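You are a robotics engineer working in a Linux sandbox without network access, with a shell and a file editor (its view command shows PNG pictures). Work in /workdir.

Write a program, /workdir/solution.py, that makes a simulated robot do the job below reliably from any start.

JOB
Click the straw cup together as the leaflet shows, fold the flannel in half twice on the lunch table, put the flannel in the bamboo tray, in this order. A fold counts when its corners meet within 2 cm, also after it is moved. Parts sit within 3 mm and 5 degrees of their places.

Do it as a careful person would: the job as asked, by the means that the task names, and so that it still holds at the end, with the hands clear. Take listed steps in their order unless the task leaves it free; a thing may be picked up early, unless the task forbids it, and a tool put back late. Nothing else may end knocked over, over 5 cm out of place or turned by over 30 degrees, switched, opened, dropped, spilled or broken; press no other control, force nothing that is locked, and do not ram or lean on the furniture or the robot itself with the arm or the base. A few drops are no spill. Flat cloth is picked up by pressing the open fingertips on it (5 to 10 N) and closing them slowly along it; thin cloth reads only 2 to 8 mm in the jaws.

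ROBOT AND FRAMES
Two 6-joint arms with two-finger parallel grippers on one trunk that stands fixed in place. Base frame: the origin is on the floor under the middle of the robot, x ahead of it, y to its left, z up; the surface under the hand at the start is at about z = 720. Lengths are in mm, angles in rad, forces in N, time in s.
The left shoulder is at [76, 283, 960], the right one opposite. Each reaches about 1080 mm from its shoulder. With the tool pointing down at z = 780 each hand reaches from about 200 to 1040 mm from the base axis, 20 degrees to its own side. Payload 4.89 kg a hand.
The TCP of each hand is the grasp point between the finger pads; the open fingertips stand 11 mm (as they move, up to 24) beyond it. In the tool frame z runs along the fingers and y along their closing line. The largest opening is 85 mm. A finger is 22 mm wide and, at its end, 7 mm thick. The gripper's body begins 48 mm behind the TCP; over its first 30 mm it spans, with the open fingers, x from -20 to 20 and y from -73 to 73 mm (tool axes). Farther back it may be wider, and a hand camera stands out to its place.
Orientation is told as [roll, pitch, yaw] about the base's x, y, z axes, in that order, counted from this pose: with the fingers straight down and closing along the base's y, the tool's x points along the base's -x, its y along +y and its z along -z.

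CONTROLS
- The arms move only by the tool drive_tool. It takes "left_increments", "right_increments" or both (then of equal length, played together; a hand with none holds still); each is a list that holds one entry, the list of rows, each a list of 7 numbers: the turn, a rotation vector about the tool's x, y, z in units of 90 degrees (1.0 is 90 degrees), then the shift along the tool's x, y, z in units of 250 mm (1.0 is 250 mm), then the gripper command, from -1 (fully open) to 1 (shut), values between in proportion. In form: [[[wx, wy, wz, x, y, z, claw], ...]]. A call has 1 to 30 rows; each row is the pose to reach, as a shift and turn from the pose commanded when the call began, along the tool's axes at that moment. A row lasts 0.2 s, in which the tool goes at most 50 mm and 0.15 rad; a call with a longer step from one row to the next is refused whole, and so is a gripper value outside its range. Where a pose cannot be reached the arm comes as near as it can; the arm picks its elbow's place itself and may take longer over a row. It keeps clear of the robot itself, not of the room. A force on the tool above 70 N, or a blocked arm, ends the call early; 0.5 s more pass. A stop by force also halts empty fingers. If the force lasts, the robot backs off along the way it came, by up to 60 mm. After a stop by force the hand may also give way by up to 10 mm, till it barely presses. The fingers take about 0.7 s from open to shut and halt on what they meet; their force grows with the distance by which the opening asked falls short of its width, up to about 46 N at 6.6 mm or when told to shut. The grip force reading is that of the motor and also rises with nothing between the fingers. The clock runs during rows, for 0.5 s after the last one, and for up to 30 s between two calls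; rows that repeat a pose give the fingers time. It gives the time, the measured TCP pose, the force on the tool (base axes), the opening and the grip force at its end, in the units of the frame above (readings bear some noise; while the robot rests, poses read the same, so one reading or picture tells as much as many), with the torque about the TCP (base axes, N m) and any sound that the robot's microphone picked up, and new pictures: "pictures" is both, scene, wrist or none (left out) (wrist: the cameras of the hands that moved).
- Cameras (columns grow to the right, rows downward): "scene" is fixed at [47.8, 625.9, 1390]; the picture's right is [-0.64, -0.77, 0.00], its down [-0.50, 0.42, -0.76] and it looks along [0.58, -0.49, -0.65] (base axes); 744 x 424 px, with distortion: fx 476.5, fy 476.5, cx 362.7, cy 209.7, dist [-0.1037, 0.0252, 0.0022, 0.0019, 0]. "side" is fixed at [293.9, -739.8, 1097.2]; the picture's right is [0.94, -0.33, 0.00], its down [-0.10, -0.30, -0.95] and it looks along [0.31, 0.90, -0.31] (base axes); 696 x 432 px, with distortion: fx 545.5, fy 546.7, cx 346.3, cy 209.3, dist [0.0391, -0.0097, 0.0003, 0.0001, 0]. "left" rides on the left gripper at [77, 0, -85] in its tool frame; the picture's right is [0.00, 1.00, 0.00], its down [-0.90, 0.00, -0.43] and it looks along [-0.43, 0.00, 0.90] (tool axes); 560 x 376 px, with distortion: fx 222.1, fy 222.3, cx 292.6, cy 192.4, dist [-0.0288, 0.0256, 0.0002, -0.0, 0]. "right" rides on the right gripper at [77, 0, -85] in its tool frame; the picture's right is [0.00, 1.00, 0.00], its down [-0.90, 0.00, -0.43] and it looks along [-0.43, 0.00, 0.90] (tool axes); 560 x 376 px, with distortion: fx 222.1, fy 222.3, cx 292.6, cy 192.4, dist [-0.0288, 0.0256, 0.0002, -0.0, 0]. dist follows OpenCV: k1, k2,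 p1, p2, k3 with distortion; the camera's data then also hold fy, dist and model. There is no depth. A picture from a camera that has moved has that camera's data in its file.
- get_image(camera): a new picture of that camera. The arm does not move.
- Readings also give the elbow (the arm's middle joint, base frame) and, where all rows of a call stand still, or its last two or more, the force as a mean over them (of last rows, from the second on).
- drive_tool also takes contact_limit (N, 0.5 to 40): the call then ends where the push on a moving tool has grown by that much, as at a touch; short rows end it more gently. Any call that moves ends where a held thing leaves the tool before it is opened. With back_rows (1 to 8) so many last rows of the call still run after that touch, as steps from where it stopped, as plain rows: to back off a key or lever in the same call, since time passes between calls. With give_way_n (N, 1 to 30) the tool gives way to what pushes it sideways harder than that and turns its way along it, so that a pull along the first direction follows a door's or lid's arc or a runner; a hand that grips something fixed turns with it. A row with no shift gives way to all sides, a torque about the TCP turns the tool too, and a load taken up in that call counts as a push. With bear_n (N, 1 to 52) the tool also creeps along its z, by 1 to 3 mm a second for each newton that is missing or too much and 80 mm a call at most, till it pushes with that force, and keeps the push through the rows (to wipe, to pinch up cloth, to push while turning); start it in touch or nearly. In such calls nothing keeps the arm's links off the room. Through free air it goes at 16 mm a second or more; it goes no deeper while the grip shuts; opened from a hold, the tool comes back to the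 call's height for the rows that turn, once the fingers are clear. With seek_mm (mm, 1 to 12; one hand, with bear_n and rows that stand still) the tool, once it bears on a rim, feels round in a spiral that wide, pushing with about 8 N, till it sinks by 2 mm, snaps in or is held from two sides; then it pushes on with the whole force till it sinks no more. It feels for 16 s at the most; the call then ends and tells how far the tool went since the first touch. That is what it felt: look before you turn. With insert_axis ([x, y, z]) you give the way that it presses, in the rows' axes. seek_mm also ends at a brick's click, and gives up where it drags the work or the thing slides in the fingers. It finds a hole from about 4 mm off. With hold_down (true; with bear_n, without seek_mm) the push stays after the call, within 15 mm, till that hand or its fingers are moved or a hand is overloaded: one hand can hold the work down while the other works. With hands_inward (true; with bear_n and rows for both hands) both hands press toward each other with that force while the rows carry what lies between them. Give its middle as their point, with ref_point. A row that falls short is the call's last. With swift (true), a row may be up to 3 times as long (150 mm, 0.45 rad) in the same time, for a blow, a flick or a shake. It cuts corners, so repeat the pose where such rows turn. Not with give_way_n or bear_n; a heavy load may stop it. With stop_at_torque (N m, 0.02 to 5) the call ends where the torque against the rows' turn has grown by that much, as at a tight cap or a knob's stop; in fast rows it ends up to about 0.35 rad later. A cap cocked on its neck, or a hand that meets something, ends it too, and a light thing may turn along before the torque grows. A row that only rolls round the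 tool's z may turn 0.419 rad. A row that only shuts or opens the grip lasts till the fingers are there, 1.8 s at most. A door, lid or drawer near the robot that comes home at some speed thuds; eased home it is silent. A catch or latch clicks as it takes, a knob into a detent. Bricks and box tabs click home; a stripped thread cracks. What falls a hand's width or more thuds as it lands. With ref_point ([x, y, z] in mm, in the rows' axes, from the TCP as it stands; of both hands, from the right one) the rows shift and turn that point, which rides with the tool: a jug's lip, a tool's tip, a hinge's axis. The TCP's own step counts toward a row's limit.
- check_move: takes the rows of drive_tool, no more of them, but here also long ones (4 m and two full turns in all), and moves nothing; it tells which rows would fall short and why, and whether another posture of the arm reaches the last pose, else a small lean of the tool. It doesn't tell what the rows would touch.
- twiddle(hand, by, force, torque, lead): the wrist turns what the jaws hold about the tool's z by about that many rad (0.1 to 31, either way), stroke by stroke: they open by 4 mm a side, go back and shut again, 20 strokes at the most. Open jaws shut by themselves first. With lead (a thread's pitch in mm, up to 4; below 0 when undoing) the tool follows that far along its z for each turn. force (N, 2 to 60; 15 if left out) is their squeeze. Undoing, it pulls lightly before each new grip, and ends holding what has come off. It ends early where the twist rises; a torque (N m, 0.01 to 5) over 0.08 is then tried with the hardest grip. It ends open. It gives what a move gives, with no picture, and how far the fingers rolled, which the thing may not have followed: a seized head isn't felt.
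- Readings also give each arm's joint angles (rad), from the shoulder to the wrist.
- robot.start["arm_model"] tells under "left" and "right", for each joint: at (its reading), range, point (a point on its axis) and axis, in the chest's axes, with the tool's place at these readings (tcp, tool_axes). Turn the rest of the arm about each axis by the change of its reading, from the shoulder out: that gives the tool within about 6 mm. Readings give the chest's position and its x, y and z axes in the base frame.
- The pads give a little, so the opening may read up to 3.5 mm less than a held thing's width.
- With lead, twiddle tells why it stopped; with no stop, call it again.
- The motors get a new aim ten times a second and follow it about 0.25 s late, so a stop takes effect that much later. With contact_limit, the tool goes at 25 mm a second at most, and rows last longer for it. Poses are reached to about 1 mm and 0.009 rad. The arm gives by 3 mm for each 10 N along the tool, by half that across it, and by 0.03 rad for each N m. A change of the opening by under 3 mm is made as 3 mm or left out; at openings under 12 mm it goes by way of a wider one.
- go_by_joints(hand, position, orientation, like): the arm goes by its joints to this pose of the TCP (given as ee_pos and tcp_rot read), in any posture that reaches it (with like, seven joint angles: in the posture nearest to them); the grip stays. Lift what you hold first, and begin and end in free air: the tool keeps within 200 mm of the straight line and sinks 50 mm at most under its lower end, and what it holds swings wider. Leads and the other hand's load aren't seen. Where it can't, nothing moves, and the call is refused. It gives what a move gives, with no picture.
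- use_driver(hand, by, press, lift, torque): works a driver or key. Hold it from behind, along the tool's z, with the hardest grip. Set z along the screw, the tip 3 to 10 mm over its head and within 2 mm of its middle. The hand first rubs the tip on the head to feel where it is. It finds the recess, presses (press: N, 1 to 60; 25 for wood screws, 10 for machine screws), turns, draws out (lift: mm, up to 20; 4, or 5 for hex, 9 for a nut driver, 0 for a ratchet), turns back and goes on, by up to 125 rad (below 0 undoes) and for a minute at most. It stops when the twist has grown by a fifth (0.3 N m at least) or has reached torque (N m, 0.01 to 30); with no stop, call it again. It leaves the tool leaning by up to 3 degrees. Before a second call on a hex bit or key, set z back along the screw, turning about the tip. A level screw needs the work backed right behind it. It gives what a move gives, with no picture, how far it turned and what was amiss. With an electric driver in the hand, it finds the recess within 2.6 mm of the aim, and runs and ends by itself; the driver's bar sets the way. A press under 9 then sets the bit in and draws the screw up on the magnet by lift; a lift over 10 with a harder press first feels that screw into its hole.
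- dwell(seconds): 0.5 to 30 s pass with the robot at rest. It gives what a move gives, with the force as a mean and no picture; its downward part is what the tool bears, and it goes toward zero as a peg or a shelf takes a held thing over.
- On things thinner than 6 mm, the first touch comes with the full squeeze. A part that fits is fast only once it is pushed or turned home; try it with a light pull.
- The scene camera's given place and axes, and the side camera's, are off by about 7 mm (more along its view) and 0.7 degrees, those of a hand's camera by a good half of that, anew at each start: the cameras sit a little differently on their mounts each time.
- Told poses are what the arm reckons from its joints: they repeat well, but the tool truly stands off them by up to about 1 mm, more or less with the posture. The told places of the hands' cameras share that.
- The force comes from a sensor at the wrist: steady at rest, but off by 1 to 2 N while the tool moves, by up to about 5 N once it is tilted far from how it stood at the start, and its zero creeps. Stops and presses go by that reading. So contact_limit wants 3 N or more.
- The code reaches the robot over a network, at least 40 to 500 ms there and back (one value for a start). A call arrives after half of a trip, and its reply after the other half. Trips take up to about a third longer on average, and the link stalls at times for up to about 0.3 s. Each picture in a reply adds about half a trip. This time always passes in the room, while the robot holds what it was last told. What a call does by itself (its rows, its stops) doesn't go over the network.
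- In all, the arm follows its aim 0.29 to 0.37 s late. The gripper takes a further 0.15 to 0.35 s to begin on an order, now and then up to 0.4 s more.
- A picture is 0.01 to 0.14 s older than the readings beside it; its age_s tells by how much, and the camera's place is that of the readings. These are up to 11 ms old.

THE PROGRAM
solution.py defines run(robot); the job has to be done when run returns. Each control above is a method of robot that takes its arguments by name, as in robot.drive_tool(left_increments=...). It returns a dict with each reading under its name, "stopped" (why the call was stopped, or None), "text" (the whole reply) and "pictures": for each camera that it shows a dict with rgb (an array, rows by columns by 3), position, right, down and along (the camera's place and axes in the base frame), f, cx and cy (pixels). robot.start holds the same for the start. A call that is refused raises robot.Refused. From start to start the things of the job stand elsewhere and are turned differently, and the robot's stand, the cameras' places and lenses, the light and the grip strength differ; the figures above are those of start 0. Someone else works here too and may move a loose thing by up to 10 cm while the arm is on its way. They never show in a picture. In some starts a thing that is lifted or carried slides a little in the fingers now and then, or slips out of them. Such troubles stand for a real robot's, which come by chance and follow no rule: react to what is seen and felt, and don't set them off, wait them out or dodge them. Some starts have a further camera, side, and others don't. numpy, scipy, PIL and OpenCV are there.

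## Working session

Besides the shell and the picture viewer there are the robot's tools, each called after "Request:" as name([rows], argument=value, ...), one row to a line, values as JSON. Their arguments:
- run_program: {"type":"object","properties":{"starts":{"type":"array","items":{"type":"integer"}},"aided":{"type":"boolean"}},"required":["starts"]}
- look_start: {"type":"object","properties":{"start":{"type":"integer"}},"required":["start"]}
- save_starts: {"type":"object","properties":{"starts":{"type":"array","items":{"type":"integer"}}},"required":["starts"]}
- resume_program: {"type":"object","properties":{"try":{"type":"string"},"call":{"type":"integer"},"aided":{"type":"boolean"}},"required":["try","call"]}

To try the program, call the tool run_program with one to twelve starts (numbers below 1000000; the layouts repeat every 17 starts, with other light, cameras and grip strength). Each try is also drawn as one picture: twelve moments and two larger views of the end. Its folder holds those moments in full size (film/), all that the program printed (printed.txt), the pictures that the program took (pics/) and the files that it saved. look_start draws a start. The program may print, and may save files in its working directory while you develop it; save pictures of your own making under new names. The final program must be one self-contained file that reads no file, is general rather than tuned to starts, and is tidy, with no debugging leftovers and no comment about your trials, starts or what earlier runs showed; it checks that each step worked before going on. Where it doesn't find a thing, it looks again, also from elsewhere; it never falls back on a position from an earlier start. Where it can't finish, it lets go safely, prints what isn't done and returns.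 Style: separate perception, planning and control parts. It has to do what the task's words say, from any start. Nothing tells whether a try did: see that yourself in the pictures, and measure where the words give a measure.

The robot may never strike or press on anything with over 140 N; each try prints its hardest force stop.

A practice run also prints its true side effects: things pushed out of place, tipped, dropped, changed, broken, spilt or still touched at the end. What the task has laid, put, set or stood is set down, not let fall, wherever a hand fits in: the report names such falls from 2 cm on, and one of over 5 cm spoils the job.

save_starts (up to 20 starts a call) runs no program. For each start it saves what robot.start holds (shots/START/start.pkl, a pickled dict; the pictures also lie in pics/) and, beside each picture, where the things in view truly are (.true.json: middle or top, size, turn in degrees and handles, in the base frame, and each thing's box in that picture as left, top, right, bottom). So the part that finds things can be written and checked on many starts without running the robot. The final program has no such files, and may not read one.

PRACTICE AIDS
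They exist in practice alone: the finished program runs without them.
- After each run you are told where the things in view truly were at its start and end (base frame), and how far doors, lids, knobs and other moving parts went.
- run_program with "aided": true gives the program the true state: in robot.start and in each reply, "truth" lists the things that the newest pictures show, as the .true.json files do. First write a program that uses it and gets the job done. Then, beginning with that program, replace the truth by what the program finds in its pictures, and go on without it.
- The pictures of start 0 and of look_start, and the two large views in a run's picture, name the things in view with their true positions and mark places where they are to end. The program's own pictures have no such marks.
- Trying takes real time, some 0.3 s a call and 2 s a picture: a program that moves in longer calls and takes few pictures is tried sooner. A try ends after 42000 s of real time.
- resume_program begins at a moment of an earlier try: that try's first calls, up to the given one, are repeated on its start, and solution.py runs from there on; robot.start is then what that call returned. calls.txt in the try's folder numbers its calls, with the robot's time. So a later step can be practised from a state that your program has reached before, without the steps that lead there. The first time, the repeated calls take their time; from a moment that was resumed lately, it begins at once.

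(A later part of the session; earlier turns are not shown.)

```bash
cd /workdir && wc -l src/*.py && cat src/a_head.py && cat src/i_flannel.py src/j_run.py
```

```text
  217 src/a_head.py
   98 src/b_view.py
  278 src/c_parts.py
  147 src/d_table.py
  226 src/e_plan.py
  135 src/f_clothplan.py
  218 src/g_control.py
  380 src/h_cup.py
  186 src/i_flannel.py
   23 src/j_run.py
 1908 total
"""Assemble the straw cup, fold the flannel twice and put it in the bamboo tray.

Lengths are in mm and angles in degrees. x and y are those of the robot's base;
z is the height above the table top.
"""
import re
from collections import namedtuple
from dataclasses import dataclass, replace
from functools import partial
from itertools import combinations, product

import cv2
import numpy as np
from scipy.ndimage import map_coordinates
from scipy.optimize import least_squares
from scipy.spatial.transform import Rotation

# ---------------------------------------------------------------------------
# What is known of the robot and the things
# ---------------------------------------------------------------------------

TABLE_HEIGHT = 720.0
WIDE_OPEN = 85.0
CAMERA_PLACE = np.array([77.0, 0.0, -85.0])     # in the tool frame
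SHOULDER_LEVEL, WRIST_LENGTH, WRIST_REACH = 240.0, 242.0, 897.0
GIVE = .3                                       # mm for each N along the tool
TRAVEL_LEVEL = 215.0
BOARD_SIDES, BOARD_THICKNESS = (165.0, 230.0), 8.0
HANDLE_MIDDLE, HANDLE_TOP = 55.0, 72.0
STAND_TOP = 45.0
TRAY_SIDE, TRAY_RIM = 204.0, 18.0
CLOTH_SIDE = 292.0
FLAP = 53.0                                     # cloth that is taken between the fingers for a fold
FIRST_FOLD_LINE, FIRST_FOLD_SKEW = 149.0, 0.0
SECOND_FOLD_OVERSHOOT = 5.0
CORNER_FLAP = 52.0
CARRYING_LEAN, PIN = -10.0, .7
CLICK_FORCE, SEATING_FORCE, SIDEWAYS_FORCE = 52.0, 22.0, 14.0

X, Y, Z = np.eye(3)


@dataclass(frozen=True)
class Kind:
    """A round part of the cup."""
    name: str
    section: tuple      # closed outline (radius, height), outer wall first
    creases: tuple      # corners of the section that show as edges from above
    colours: tuple      # ranges: least and most hue, least and most saturation
    seat: float         # height of its foot in the finished cup
    entry: float        # height of its foot where it starts to engage
    grip_at: float      # height of the fingertips above its foot
    grip_width: float
    opening: float      # jaws before the grip
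    hidden: float = 0   # height below which something else usually covers it
    clicks: bool = False
    contrast: tuple = None      # for a pale part: the mix of red, green and blue in which it stands out
    coloured: float = 0         # height below which its upright wall takes on the table's colour

    @property
    def height(self):
        return max(h for _, h in self.section)

    @property
    def radius(self):
        return max(r for r, _ in self.section)


HOLDER = Kind('holder', ((0, 0), (34, 0), (34, 46), (30.5, 46), (30.5, 8), (0, 8)), (2, 3),
              ((150, 186, .2, 1),), seat=0, entry=0, grip_at=44, grip_width=6, opening=44, hidden=14)
LINER = Kind('liner', ((0, 0), (30, 0), (30, 90), (27.5, 90), (27.5, 3), (0, 3)), (2, 3),
             ((0, 360, 0, .2),), seat=8, entry=46, grip_at=66, grip_width=60, opening=82, hidden=56,
             contrast=(0, 0, 1), coloured=89)
BAND = Kind('band', ((30.5, 0), (33.5, 0), (33.5, 14), (30.5, 14)), (),
            ((250, 320, .16, 1),), seat=46, entry=98, grip_at=3, grip_width=67, opening=85)
LID = Kind('lid', ((4.5, 0), (33, 0), (33, 14), (11, 14), (11, 28), (4.5, 28)), (5,),
           ((45, 66, .45, 1), (41, 66, .6, 1), (38, 66, .78, 1)),
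           seat=89, entry=98, grip_at=15.5, grip_width=22, opening=48, clicks=True)
STRAW = Kind('straw', ((0, 0), (4, 0), (4, 100), (8, 100), (8, 114), (4, 114), (4, 124), (0, 124)), (),
             ((186, 225, .2, 1),), seat=17, entry=117, grip_at=101, grip_width=16, opening=38, hidden=42,
             contrast=(-1, 0, 1), coloured=100)
MOUTHPIECE = Kind('mouthpiece', ((0, 0), (7.4, 0), (7.4, 16), (4.5, 30), (0, 30)), (),
                  ((322, 368, .2, 1),), seat=131, entry=141, grip_at=2.5, grip_width=15, opening=38, clicks=True)
COVER = Kind('cover', ((0, 0), (14.5, 0), (14.5, 65), (12, 68), (0, 68)), (),
             ((68, 125, .25, 1),), seat=101, entry=117, grip_at=40, grip_width=29, opening=52, clicks=True)
PARTS = (LINER, BAND, LID, STRAW, MOUTHPIECE, COVER)    # in the leaflet's order


class Trouble(Exception):
    """A step cannot be finished."""


# ---------------------------------------------------------------------------
# Geometry
# ---------------------------------------------------------------------------

def unit(v):
    v = np.asarray(v, float)
    return v / np.maximum(np.linalg.norm(v, axis=-1, keepdims=True), 1e-9)


def distance(a, b):
    """Distance as seen from above."""
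    return float(np.hypot(a[0] - b[0], a[1] - b[1]))


def at(point, z):
    return np.array([point[0], point[1], z], float)


def heading(v):
    return float(np.degrees(np.arctan2(v[1], v[0])))


def towards(angle):
    return np.array([np.cos(np.radians(angle)), np.sin(np.radians(angle)), 0.0])


def wrap(angle, period=360):
    return (angle + period / 2) % period - period / 2


def turn(axis, angle):
    return Rotation.from_rotvec(unit(axis) * np.radians(angle)).as_matrix()


def angle_between(a, b):
    return float(np.degrees(np.arccos(np.clip(unit(a) @ unit(b), -1, 1))))


def frame_on(axis):
    """Axes (as columns) whose third is the given one."""
    first = unit(np.cross(Y if abs(axis[1]) < .9 else X, axis))
    return np.column_stack([first, np.cross(axis, first), axis])


def pointing_down(yaw):
    """Tool axes with the fingers down; the camera is on the side of -towards(yaw)."""
    return turn(Z, yaw) @ np.diag([-1.0, 1.0, -1.0])


def leaned(axes, side, angle):
    """The tool axes with the wrist leaned toward a side."""
    return turn(np.cross(Z, side), angle) @ axes


def finger_reach(gap):
    """How far the fingertips stand beyond the TCP at this opening."""
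    return 24 - 57.15 * (1 - np.sqrt(1 - (gap / 114.3 - .103) ** 2))


def hand_boxes(gap):
    """Boxes (low corner, high corner) in the tool frame that cover camera, body, knuckles and fingers."""
    half, tip = gap / 2, finger_reach(gap)
    boxes = [((35, -28, -125), (105, 28, -72)),
             ((-40, -64, -170), (40, 64, -78)),
             ((-20, -half - 31, -78), (20, half + 31, -48))]
    for low, high, width, start, end in ((0, 9, 11, tip - 22, tip), (0, 15, 12, tip - 40, tip - 22),
                                         (0, 31, 20, -48, tip - 40)):
        boxes += [((-width, half + low, start), (width, half + high, end)),
                  ((-width, -half - high, start), (width, -half - low, end))]
    return np.array(boxes, float)


def box_corners(boxes):
    return boxes[:, :1] + np.array(list(product((0, 1), repeat=3))) * (boxes[:, 1:] - boxes[:, :1])


@dataclass(frozen=True)
class Body:
    """A part at a place: the middle of its foot and the direction of its axis."""
    kind: Kind
    foot: np.ndarray
    axis: np.ndarray

    def point(self, height):
        return self.foot + self.axis * height

    @property
    def middle(self):
        return self.point(self.kind.height / 2)

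    @property
    def tilt(self):
        return angle_between(self.axis, Z)

    @property
    def lying(self):
        return self.tilt > 40

    @property
    def lowest_seen(self):
        """Its height from which on nothing is likely to cover it."""
        return 0 if self.lying else self.kind.hidden

    def surface(self, spacing=5.0, lowest=0.0):
        """Points spread over its walls."""
        rings, section = [], np.array(self.kind.section, float)
        for a, b in zip(section, np.roll(section, -1, 0)):
            count = int(np.ceil(np.linalg.norm(b - a) / spacing))
            for r, h in a + np.outer((np.arange(count) + .5) / count, b - a):
                if h >= lowest:
                    t = np.linspace(0, 2 * np.pi, max(6, int(2 * np.pi * r / spacing)), endpoint=False)
                    rings.append(np.column_stack([r * np.cos(t), r * np.sin(t), np.full(len(t), h)]))
        return self.foot + np.vstack(rings) @ frame_on(self.axis).T

    def coloured_surface(self, spacing, lowest):
        return self.surface(spacing, lowest if self.lying else max(lowest, self.kind.coloured))

    def carried(self, origin, axes):
        """The body, given in a frame, in the coordinates that the frame is given in."""
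        return Body(self.kind, origin + axes @ self.foot, axes @ self.axis)

    def seen_from(self, origin, axes):
        return Body(self.kind, (self.foot - origin) @ axes, self.axis @ axes)


# ---------------------------------------------------------------------------
# The job: the flannel
# ---------------------------------------------------------------------------

class FlannelJob:
    """Both hands spread the flannel and fold it once; the left one folds it again and takes it to the tray."""

    def __init__(self, rig, scene):
        self.rig, self.scene, self.left, self.right = rig, scene, rig.left, rig.right
        self.sides = {rig.left: 1, rig.right: -1}
        self.patch = None           # the flannel as last seen
        self.laid = False           # once it has been, its near hem is the one that hung free
        self.open_corner = None     # where its four corners lie once it is folded

    def spot(self, ahead, aside=0.0, z=0.0):
        """A place counted from the table's edge and the middle of the free strip."""
        return np.array([self.scene.edge + ahead, self.scene.cloth_line + aside, z])

    def park(self, arm):
        side = self.sides[arm]
        if side * (arm.aim.place[1] - self.scene.cloth_line) < 290 or arm.aim.place[2] < TRAVEL_LEVEL:
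            arm.go(*arm.over_to(Way(self.spot(200, side * 320, 250), pointing_down(0), WIDE_OPEN)))

    def look_down(self, arm, place, height):
        self.park(self.right if arm is self.left else self.left)
        return arm.look(*arm.over_to(camera_on(place, height, arm.base), 150))

    def observe(self, arm, near, level=3.0, height=420.0):
        """Find the whole flannel, from above; level is how high its outline lies."""
        for shift in (0, 0, 0, 200 * Y, -400 * Y):
            patch = find_flannel(self.look_down(arm, near + shift, height), self.scene.edge, level)
            if patch and patch.whole:
                self.patch = patch
                return patch
            near, height = patch.centre if patch else near + shift, min(height + 35, 470)
        raise Trouble('the flannel is not to be seen as a whole')

    def feel_heights(self, arm, pinch):
        """Touch down with one fingertip after the other; gives the heights of the inner and the outer one."""
        def touch(inner, outer):
            start = replace(pinch, lean=30).pose(inner, outer, pinch.opening)
            arm.go(start, step=10)
            if not arm.touch(start.place - 35 * Z, 3.5, step=3):
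                raise Trouble('the fingers met nothing where the flannel should be')
            return np.array([inner, outer]) + arm.tcp[2] - start.place[2]

        if not pinch.lean:
            return touch(16, 16)
        inner, _ = touch(pinch.thickness + 14, 22)
        _, outer = touch(inner + 14, min(inner - pinch.thickness, 5) + 6)
        return inner, outer

    def pinch(self, pinches, force=10.0):
        """Set the open fingers on the cloth and close them along it; gives the height of the cloth's top."""
        drive = self.rig.drive
        drive({arm: arm.over_to(p.pose(p.thickness + 30, 38, p.opening)._replace(opening=p.opening), 130)
               for arm, p in pinches.items()})
        heights = {arm: self.feel_heights(arm, p) for arm, p in pinches.items()}
        drive({arm: pinches[arm].closing(inner - GIVE * force - PIN * bool(pinches[arm].lean), outer - GIVE * force)
               for arm, (inner, outer) in heights.items()}, hold=1, lenient=True)
        drive({arm: [Way(arm.aim.place + 15 * Z)] for arm in pinches}, step=10)
        self.check_hold(*pinches)
        return max(inner for inner, _ in heights.values())

    @staticmethod
    def check_hold(*arms):
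        if min(arm.gap for arm in arms) < .6:
            raise Trouble('the flannel is not between the fingers')

    def release(self, arms, opening):
        """Open the fingers where they are, and draw them back out of the cloth."""
        self.rig.drive({arm: [Way(arm.aim.place + i * Z, None, opening) for i in range(4)]
                        + [Way(arm.aim.place - 30 * arm.aim.axes[:, 2] + 5 * Z),
                           Way(arm.aim.place - 30 * arm.aim.axes[:, 2] + 60 * Z, pointing_down(arm.yaw))]
                        for arm in arms})

    def slide(self, start, goal, spin=0.0):
        """Push the cloth over the table under the open fingertips."""
        arm = self.left
        arm.go(*arm.over_to(Way(at(start, 75), pointing_down(70), WIDE_OPEN)))
        if not arm.touch(at(start, 8), 4):
            raise Trouble('the fingers met nothing where the flannel should be')
        z = arm.tcp[2] - 1.5
        arm.go(Way(at(start, z)), Way(at(goal, z), pointing_down(70 + spin)), Way(at(goal, z + 4)), step=20)
        arm.shift(50 * Z)

    def corners_to_lift(self):
        """Two neighbouring corners, the right one first, after bringing them within reach of both hands."""
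        goal = self.spot(180, -15)
        for remaining in (2, 1, 0):
            pairs = self.patch.corner_pairs(-X if self.laid else X)
            if not pairs:
                raise Trouble('the flannel shows no two corners')
            right, left = sorted(pairs[0], key=lambda tip: tip.place[1])
            askew = heading(left.place - right.place) - 90
            if not remaining or abs(askew) < 50 and distance(self.patch.centre, goal) < 90:
                return right, left
            self.slide(self.patch.centre, goal, np.clip(-askew, -45, 45))
            self.observe(self.left, goal + 25 * X, height=360)

    def lay_out(self):
        """Lift the flannel by two corners, let it hang out and draw it flat onto the table."""
        drive = self.rig.drive
        tips = self.corners_to_lift()
        self.park(self.left)
        for arm in (self.right, self.left):
            self.pinch({arm: corner_pinch(tips, self.patch.centre, self.sides[arm], arm.base)}, 9)
        drive({arm: [Way(at(arm.aim.place, 160), pointing_down(arm.yaw)),
                     Way(self.spot(155, side * 95, 350), pointing_down(-70 * side))]
               for arm, side in self.sides.items()}, step=35)
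        drive({arm: [Way(self.spot(155, side * 165, 350))] for arm, side in self.sides.items()},
              step=3, contact_limit=3)
        self.check_hold(*self.sides)
        drive({arm: laying_ways(self.scene, arm.tcp[1] - 3 * side, side) for arm, side in self.sides.items()}, step=28)
        self.release(self.sides, 30)
        self.laid = True

    def spread(self):
        self.observe(self.left, self.patch.centre if self.patch else self.spot(250, 140))
        self.lay_out()
        patch = self.observe(self.right, self.spot(245))
        if patch.area < .92 * CLOTH_SIDE ** 2 or np.abs(patch.sides() - CLOTH_SIDE).max() > 25:
            raise Trouble('the flannel does not lie flat')

    def fold_once(self):
        """Lift the flannel by its middle line, so that the halves hang together, and lay it down."""
        drive, corners = self.rig.drive, self.patch.corners()
        self.pinch(dict(zip(self.sides, middle_pinches(corners))))
        straighten = turn(Z, 90 - heading(corners[0] - corners[1]))
        middle = (self.left.aim.place + self.right.aim.place) / 2
        drive({arm: [Way(at(arm.aim.place, 140)),
                     *first_fold_ways(self.scene, straighten @ (arm.aim.place - middle) * [1, 1, 0],
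                                      straighten @ arm.aim.axes)] for arm in self.sides}, step=25)
        self.check_hold(*self.sides)
        self.release(self.sides, 36)
        near, right, far, left = self.observe(self.right, self.spot(165), 7, 330).sides()
        if max(abs(near - CLOTH_SIDE), abs(far - CLOTH_SIDE)) > 30 or max(abs(right - 143), abs(left - 143)) > 25:
            raise Trouble('the halves of the flannel do not lie on each other')

    def fold_again(self):
        """Carry the strip's right end over onto its left end."""
        arm, corners = self.left, self.patch.corners()
        pinch, over, out = second_fold(corners)
        self.park(self.right)
        self.pinch({arm: pinch}, 11)
        arm.go(*over, step=20)
        self.check_hold(arm)
        arm.go(*out, step=20)
        self.open_corner = corners[0]
        packet = self.observe(arm, (corners[0] + corners[2]) / 2 + 70 * Y, 12, 300)
        if np.abs(packet.sides() - 152).max() > 30:
            raise Trouble('the quarters of the flannel do not lie on each other')

    def fold(self):
        persist(self.rig, self.spread, 4)
        self.fold_once()
        self.fold_again()

    def find_tray(self):
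        near = self.spot(235, 350, TRAY_RIM)
        for shift, height in ((0, 400), (-60 * X, 440), (80 * Y + 60 * X, 440)):
            view = self.look_down(self.left, near + shift, height)
            tray = find_rectangle([view], (TRAY_SIDE,) * 2, near, 180)
            if tray:
                return tray
        raise Trouble('the tray is nowhere to be seen')

    def put_in_tray(self):
        """Draw the packet by its open corner, so that the layers cannot shift there, into the tray."""
        arm = self.left
        tray = self.find_tray()
        for _ in range(3):
            packet = self.observe(arm, self.patch.centre, 12, 300)
            if lies_in(packet, tray):
                return
            scoop = corner_scoop(packet, self.open_corner)
            top = self.pinch({arm: scoop}) - 1.5
            drag, out, self.open_corner = drag_to_tray(scoop, top, packet.centre, tray)
            arm.look(scoop.leaning(at(scoop.spot, top + 25), CARRYING_LEAN, 16), step=10)
            arm.go(*drag, step=22)
            arm.go(*out, step=20)
            self.patch.centre = at(tray.centre, 0)
            tray = self.find_tray()
        raise Trouble('the flannel does not come to lie in the tray')


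# ---------------------------------------------------------------------------
# The whole job
# ---------------------------------------------------------------------------

def run(robot):
    rig, scene = Rig(robot), Scene()
    lookout = Lookout(rig, scene)
    cup, flannel = CupJob(rig, scene, lookout), FlannelJob(rig, scene)
    steps = (('find the things', lookout.survey, 2, True),
             ('clear the holder out of the way', cup.clear_the_strip, 1, True),
             ('click the cup together', cup.assemble, 1, False),
             ('fold the flannel twice', flannel.fold, 2, True),
             ('put the flannel in the tray', flannel.put_in_tray, 2, True))
    rig.left.go(*rig.left.over_to(Way(np.array([560.0, 330, 335]), pointing_down(0), WIDE_OPEN)), lenient=True)
    for index, (name, step, tries, needed_later) in enumerate(steps):
        try:
            persist(rig, step, tries)
        except Trouble as trouble:
            print(f'Not done: {name} ({trouble}).')
            if needed_later:
                for later in steps[index + 1:]:
                    print(f'Not done: {later[0]}.')
                return
```

```bash
cd /workdir && cat src/h_cup.py
```

```text
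# ---------------------------------------------------------------------------
# The job: the cup
# ---------------------------------------------------------------------------

class Lookout:
    """The right hand's camera keeps the scene up to date."""

    POSTS = ((600, -210, 0, 0), (600, -210, 0, 25), (520, -480, 0, 15), (650, -50, 30, 10), (600, -350, -70, 10))

    def __init__(self, rig, scene):
        self.rig, self.arm, self.scene = rig, rig.right, scene
        self.ruled_out = {}     # by kind: a place where it has just been missed

    def overviews(self):
        """Ever more pictures from high up."""
        views = []
        for x, y, yaw, lean in self.POSTS:
            way = Way(np.array([x, y, 335.0]), leaned(pointing_down(yaw), towards(yaw), lean))
            views.append(self.arm.look(*self.arm.over_to(way)))
            yield views

    def views_around(self, middle, height):
        arm = self.arm
        ways = [camera_above(middle - .18 * height * towards(yaw), height, yaw)
                for yaw in heading(middle - arm.base) + np.array([-90, 0, 90])]
        return [arm.look(*arm.over_to(way, height - 85)) for way in ways]

    def search(self, kind, views):
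        scene = self.scene
        if kind is HOLDER and scene.in_cup:
            face = search_seated(scene.cup_face, views, scene.may_hold_a_part)
            return face and Body(HOLDER, at(face.foot, 0), Z)
        missed = self.ruled_out.get(kind)
        return search(kind, views, lambda place: scene.may_hold_a_part(place)
                      and (missed is None or distance(place, missed) > 20), scene.bodies.get(kind))

    def search_widely(self, kind):
        for views in self.overviews():
            body = self.search(kind, views[-1:])
            if body:
                return body
        raise Trouble(f'the {kind.name} is nowhere to be seen')

    def survey(self):
        """Find the table's edge, the parts and the board; then gauge the table's height and the camera."""
        scene = self.scene
        for views in self.overviews():
            if len(views) > 1:
                scene.edge = scene.edge or find_table_edge(views[-1])
            if scene.edge and len(views) > 1:
                found = {kind: scene.bodies.get(kind) or self.search(kind, views[-2:]) for kind in (HOLDER,) + PARTS}
                scene.bodies = {kind: body for kind, body in found.items() if body}
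                if len(scene.bodies) > 3:
                    middle = np.median([body.foot for body in scene.bodies.values()], 0)
                    scene.board = find_rectangle(views, BOARD_SIDES, at(middle, BOARD_THICKNESS), 130)
                if scene.board and len(scene.bodies) == len(found):
                    break
        if not scene.board or HOLDER not in scene.bodies:
            raise Trouble('the holder or the board with the parts is nowhere to be seen')
        self.gauge_table()
        self.gauge_camera()
        scene.edge = find_table_edge(views[1]) or scene.edge

    def gauge_table(self):
        arm, spot = self.arm, assembly_spot(self.scene)
        arm.go(*arm.over_to(Way(at(spot, 50), pointing_down(0), 14)))
        if not arm.touch(at(spot, 0), 4):
            raise Trouble('the table is not where it was seen')
        level = arm.tcp[2] - finger_reach(arm.gap)
        if abs(level) > 2.5:
            self.rig.set_table_level(level)

    def gauge_camera(self):
        """Views from three sides tell how the camera sits on the hand, and just where the parts are."""
        scene = self.scene
        views = self.views_around(np.mean([body.foot for body in scene.bodies.values()], 0), 275)
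        self.note_board(views)
        for _ in range(2):
            seen = [self.search(kind, views) for kind in (HOLDER,) + PARTS]
            guesses = [settled(body, scene.sure_level(body)) for body in seen if body]
            if len(guesses) < 3:
                guesses = [settled(body, scene.sure_level(body)) for body in scene.bodies.values()]
            scene.bodies.update({body.kind: body for body in fit(guesses, views, calibrate=True)})
        scene.handles = handle_heading(scene.bodies[HOLDER], views)
        self.note_board(views)

    def note_board(self, views):
        scene = self.scene
        scene.move_board(find_rectangle(views, BOARD_SIDES, scene.board.centre, 110) or scene.board)
        straw = scene.bodies.get(STRAW)
        if straw and straw.tilt < 20 and STRAW not in scene.in_cup:
            scene.stand = at(straw.point(STAND_TOP - BOARD_THICKNESS), 0)

    def take_stock(self):
        """After things have moved: find the cup, the loose parts and the board anew."""
        scene = self.scene
        views = self.views_around((2 * scene.board.centre + scene.cup) / 3, 330)
        scene.bodies[HOLDER] = self.search(HOLDER, views) or self.search_widely(HOLDER)
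        for kind in PARTS[len(scene.in_cup):]:
            body = self.search(kind, views)
            if body:
                scene.bodies[kind] = body
        scene.handles = handle_heading(scene.bodies[HOLDER], views)
        if scene.in_cup:
            scene.place_cup(scene.cup)
        self.note_board(views)

    def close_views(self, body):
        """From either side of the part, and from where the hand comes down on it."""
        arm, scene = self.arm, self.scene
        grasp, obstacles = plan_grasp(scene, body, arm.base, arm.yaw), scene.obstacles()
        axes = pointing_down(attitude(grasp.axes, heading(body.foot - arm.base))[1])
        places = [body.middle + axes @ offset for offset in ([-45, 42, 0], [-45, -42, 0], [0, 0, 0])]
        level = max([90] + [passing_height(obstacles, a, b, 30) for a, b in zip(places, places[1:])])
        crossing = max(level, passing_height(obstacles, arm.aim.place, places[0], 45))
        return [arm.look(*arm.over_to(Way(at(place, level), axes, max(body.kind.opening, 60)), height))
                for place, height in zip(places, (crossing, level, level))]

    def look_closely(self, kind):
        """Find a loose part from just above it; where it has gone, follow it."""
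        scene = self.scene
        self.ruled_out = {}
        for _ in range(4):
            if kind not in scene.bodies:
                scene.bodies[kind] = self.search_widely(kind)
            body = scene.bodies[kind]
            views = self.close_views(body)
            found = search(kind, views, lambda place: distance(place, body.middle) < 40, body)
            if found and distance(found.middle, body.middle) < 20:
                scene.bodies[kind], = fit([settled(found)], views, (2, 1.2))
                if kind is HOLDER:
                    scene.handles = handle_heading(found, views)
                self.ruled_out = {}
                return scene.bodies[kind]
            if not found and kind is not HOLDER:
                self.ruled_out = {kind: scene.bodies.pop(kind).middle}
            self.take_stock()
        raise Trouble(f'the {kind.name} cannot be found from near by')

    def is_still_there(self, body):
        view = self.arm.look()
        seen, = fit([Guess(body, (3, 3, 0), (1, 1, 1))], [view], (4, 2, 1.2))
        return distance(seen.middle, body.middle) < 3 and agreement(seen, [view]) > .3

    def sight_cup(self, kind, axes_for_cup, below):
        """Find a part of the cup with the camera right above it; gives the picture.

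        The hand or its load reaches so far below the TCP.
        """
        arm, scene = self.arm, self.scene
        lowest = kind.grip_at - 2 if kind is STRAW else kind.hidden
        for _ in range(3):
            axes = axes_for_cup()
            obstacles = scene.obstacles()
            place = scene.cup - axes @ CAMERA_PLACE
            level = max(scene.cup_top + 18 + below, passing_height(obstacles, place, scene.cup, below + 6))
            crossing = max(level, passing_height(obstacles, arm.aim.place, place, below + 6))
            view = arm.look(*arm.over_to(Way(at(place, level), axes), crossing), step=30)
            body, = fit([Guess(scene.bodies[kind], (8, 8, 0), lowest=lowest)], [view], (4, 2, 1.2))
            if agreement(body, [view], lowest) > .3 and distance(body.foot, scene.cup) < 5:
                scene.place_cup(body.foot)
                return view
            scene.place_cup((self.search(HOLDER, [view]) or self.search_widely(HOLDER)).foot)
            scene.handles = handle_heading(scene.bodies[HOLDER], [view])
        raise Trouble(f'the {kind.name} is not to be seen in the cup')

    def check_cup(self, kind):
        self.arm.go(Way(opening=WIDE_OPEN))
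        self.sight_cup(kind, lambda: pointing_down(self.arm.yaw), 24)


class CupJob:
    """The right hand moves the holder off the flannel's strip of table and builds the cup in it."""

    MATE = {LINER: HOLDER, BAND: LINER, LID: LINER, STRAW: LID, MOUTHPIECE: STRAW, COVER: LID}

    def __init__(self, rig, scene, lookout):
        self.rig, self.arm, self.scene, self.lookout = rig, rig.right, scene, lookout

    def reach_for(self, kind):
        """Bring the open fingers round a loose part; gives the part and the grasp."""
        arm, scene = self.arm, self.scene
        for _ in range(3):
            body = self.lookout.look_closely(kind)
            grasp = plan_grasp(scene, body, arm.base, arm.yaw)
            level = max(arm.aim.place[2], grasp.place[2] + 30) + (50 if body.tilt > 5 else 0)
            above = grasp.place + grasp.axes[:, 2] * (level - grasp.place[2]) / grasp.axes[2, 2]
            arm.go(*arm.over_to(grasp._replace(place=above), level), step=30)
            if not arm.touch(grasp.place, 6, step=5) and self.lookout.is_still_there(body):
                return body, grasp
            arm.go(Way(above), step=25)
            self.lookout.take_stock()
        raise Trouble(f'the {kind.name} does not stay where it is seen')

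    def holds(self, kind):
        return abs(self.arm.gap - kind.grip_width) < 3

    def move_holder(self):
        """Carry the empty holder by a handle to the assembly spot."""
        arm, scene = self.arm, self.scene
        for _ in range(3):
            holder, _ = self.reach_for(HOLDER)
            arm.go(Way(opening=0), hold=1, lenient=True)
            self.check_hold(HOLDER)
            spot, obstacles = assembly_spot(scene), scene.obstacles(HOLDER)
            corner = np.array([spot[0], holder.foot[1], 0])
            level = max(passing_height(obstacles, a, b, 0) for a, b in ((holder.foot, corner), (corner, spot)))
            yaws = np.linspace(arm.yaw, nearest_yaw(X, arm.yaw), 5)
            arm.go(by_the_handle(at(holder.foot, level), yaws[0]), *(by_the_handle(at(corner, level), y) for y in yaws),
                   by_the_handle(at(spot, level), yaws[-1]), by_the_handle(at(spot, 12), yaws[-1]), step=30)
            self.check_hold(HOLDER)
            arm.touch(by_the_handle(at(spot, -2), yaws[-1]).place, 4, step=3)
            arm.go(Way(opening=HOLDER.opening), lenient=True)
            scene.bodies[HOLDER], scene.handles = Body(HOLDER, spot, Z), 90.0
            if distance(self.lookout.look_closely(HOLDER).foot, spot) < 60:
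                return
        raise Trouble('the holder cannot be carried aside')

    def lay_aside(self, body, held):
        """Carry a held, lying part to where the holder first stood, and lay it with its top end toward the robot."""
        arm, scene = self.arm, self.scene
        spot, below = scene.free_spot, arm.aim.place[2] - scene.level(body.middle)[0]
        level = passing_height(scene.obstacles(body.kind), body.middle, spot, below + 6, radius=90)
        spin = np.clip(wrap(arm.yaw + 180 - heading(body.axis)), -130, 130) - arm.yaw
        arm.go(arm.risen(level), Way(at(spot, level), turn(Z, spin) @ arm.aim.axes),
               Way(at(spot, below + 14)), step=30)
        arm.touch(at(spot, below - 3), 4, step=3)
        scene.bodies[body.kind] = held.carried(arm.tcp, arm.tool_axes)
        arm.go(Way(opening=min(arm.gap + 20, WIDE_OPEN)), hold=2, lenient=True)

    def pick_up(self, kind):
        """Gives the part in the tool frame, and the grasp."""
        arm = self.arm
        for _ in range(3):
            body, grasp = self.reach_for(kind)
            arm.go(Way(opening=0), hold=1, lenient=True)
            held = body.seen_from(arm.tcp, arm.tool_axes)
            if arm.laden and body.lying and angle_between(grasp.axes[:, 2], -Z) < 1:
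                self.lay_aside(body, held)
            elif self.holds(kind):
                axis = unit(held.axis * [1, 0, 1])
                return Body(kind, held.point(kind.grip_at) * [1, 0, 1] - axis * kind.grip_at, axis), grasp
            else:
                break
        raise Trouble(f'the {kind.name} is not between the fingers')

    def bring_over_cup(self, held):
        """Carry the part to the cup and look at both; gives the part in the tool frame anew."""
        arm, scene, kind = self.arm, self.scene, held.kind
        if angle_between(held.axis, -Z) < 30:
            view = self.lookout.sight_cup(self.MATE[kind], lambda: fitting_attitudes(scene, held, arm.base)[0],
                                          held.foot[2])
        else:
            level = scene.cup_top + 50 + kind.grip_at
            arm.go(arm.risen(level), step=25)
            for axes in fitting_attitudes(scene, held, arm.base):
                ways = [Way(at(scene.cup, z) - axes @ held.foot, axes) for z in (level - kind.grip_at, kind.seat - 8)]
                if arm.can_reach(*ways):
                    break
            else:
                raise Trouble(f'the arm cannot hold the {kind.name} upright over the cup')
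            view = arm.look(ways[0], step=30)
        self.check_hold(kind)
        return fit_in_hand(held, view)

    def check_hold(self, kind):
        if not self.holds(kind):
            raise Trouble(f'the {kind.name} has slipped out of the fingers')

    def upright_over_cup(self, held, z):
        """The pose that holds a part upright with its foot at this height over the cup's middle."""
        axis = self.arm.aim.axes @ held.axis
        axes = turn(np.cross(axis, Z), angle_between(axis, Z)) @ self.arm.aim.axes
        return Way(at(self.scene.cup, z) - axes @ held.foot, axes)

    def aim_straw(self, held):
        """Just above the lid, one picture shows both the straw's tip and the hole."""
        view = self.arm.look(self.upright_over_cup(held, STRAW.entry + 9), step=15)
        lid, = fit([Guess(self.scene.bodies[LID], (2, 2, 0))], [view], (2, 1.2))
        self.scene.place_cup(lid.foot)
        return fit_in_hand(held, view)

    def lower_into_cup(self, held):
        """Tells whether the part went past the rim that it enters."""
        arm, kind = self.arm, held.kind

        def entered():
            return (arm.tcp + arm.tool_axes @ held.foot)[2] < kind.entry - min(.35 * (kind.entry - kind.seat), 7)

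        def sink():
            return arm.touch(at(arm.aim.place, self.upright_over_cup(held, kind.seat - 12).place[2]), 9, step=4)

        hover = self.upright_over_cup(held, self.scene.cup_top + 16)
        arm.go(hover._replace(place=at(hover.place, arm.aim.place[2])), hover, step=25)
        if kind is STRAW:
            held = self.aim_straw(held)
        start = self.upright_over_cup(held, kind.entry + 4)
        if not arm.go(start, step=5, contact_limit=5):
            arm.centre(held.foot, self.scene.cup)
            if kind is STRAW:
                arm.tap_for_hole(start.place[2] - 4)
            elif not sink():
                raise Trouble(f'the {kind.name} met nothing where the cup should be')
        if not entered() and kind is not STRAW:
            arm.feel_for_hole()
        if entered() and arm.force[2] < 4:
            sink()
        self.check_hold(kind)
        return entered()

    def press_from_above(self, kind, done):
        """Push a part that sits loosely in the cup home with the fingertips on its top."""
        arm, scene = self.arm, self.scene
        rim = max(r for r, h in kind.section if h == kind.height)
        gap = 2 * rim - 9 if rim > 20 else 0
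        top = kind.seat + kind.height + finger_reach(gap)
        arm.go(*arm.over_to(Way(at(scene.cup, top + 22), pointing_down(nearest_yaw(towards(scene.handles + 90), 0)), gap),
                            top + 60), hold=1)
        resting = arm.force[2]
        if not arm.touch(at(scene.cup, top - 6), 6):
            raise Trouble(f'the {kind.name} is not on the cup')
        arm.press(CLICK_FORCE if kind.clicks else SEATING_FORCE, resting, done)
        standing_out = arm.tcp[2] - top
        arm.shift(40 * Z)
        if standing_out > 3 and not done():
            raise Trouble(f'the {kind.name} does not go home')

    def insert(self, kind, clicked):
        """Fetch a part and push it into the cup; tells whether that has brought it home."""
        arm, scene = self.arm, self.scene
        if kind not in scene.bodies or scene.bodies[kind].lying:
            self.lookout.check_cup(self.MATE[kind])
        held, grasp = self.pick_up(kind)
        del scene.bodies[kind]
        try:
            for remaining in (2, 1, 0):
                held = self.bring_over_cup(held)
                resting = arm.force[2]
                if self.lower_into_cup(held):
                    break
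                arm.shift(25 * Z, step=15)
                if not remaining:
                    raise Trouble(f'the {kind.name} catches on the rim')
        except Trouble:
            if self.holds(kind):
                self.put_back(kind, grasp)
            raise
        upright = angle_between(held.axis, -Z) < 30
        arm.press(SIDEWAYS_FORCE if not upright else CLICK_FORCE if kind.clicks else SEATING_FORCE, resting, clicked)
        scene.in_cup.append(kind)
        scene.place_cup(scene.cup)
        arm.go(Way(opening=kind.opening), hold=1, lenient=True)
        away = -arm.aim.axes[:, 2] * (kind.height - kind.grip_at + 15 if upright else kind.radius + 25)
        arm.go(Way(arm.aim.place + away), Way(arm.aim.place + away + (0 if upright else 80) * Z), step=20)
        return clicked() or upright and not kind.clicks

    def put_back(self, kind, grasp):
        """After a mishap: take a part that is still held back to above its old place."""
        lift = STAND_TOP + 5 if kind is STRAW else 15
        self.arm.go(*self.arm.over_to(Way(grasp.place + lift * Z, grasp.axes), self.scene.cup_top + kind.grip_at + 50),
                    step=30, lenient=True)

    def add(self, kind):
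        clicks = self.rig.clicks

        def clicked():
            return self.rig.clicks > clicks

        if kind in self.scene.in_cup or not self.insert(kind, clicked):
            self.press_from_above(kind, clicked)

    def clear_the_strip(self):
        persist(self.rig, self.move_holder, 5, self.lookout.take_stock)

    def assemble(self):
        for kind in PARTS:
            persist(self.rig, partial(self.add, kind), 6, self.lookout.take_stock)
        self.lookout.check_cup(COVER)
```

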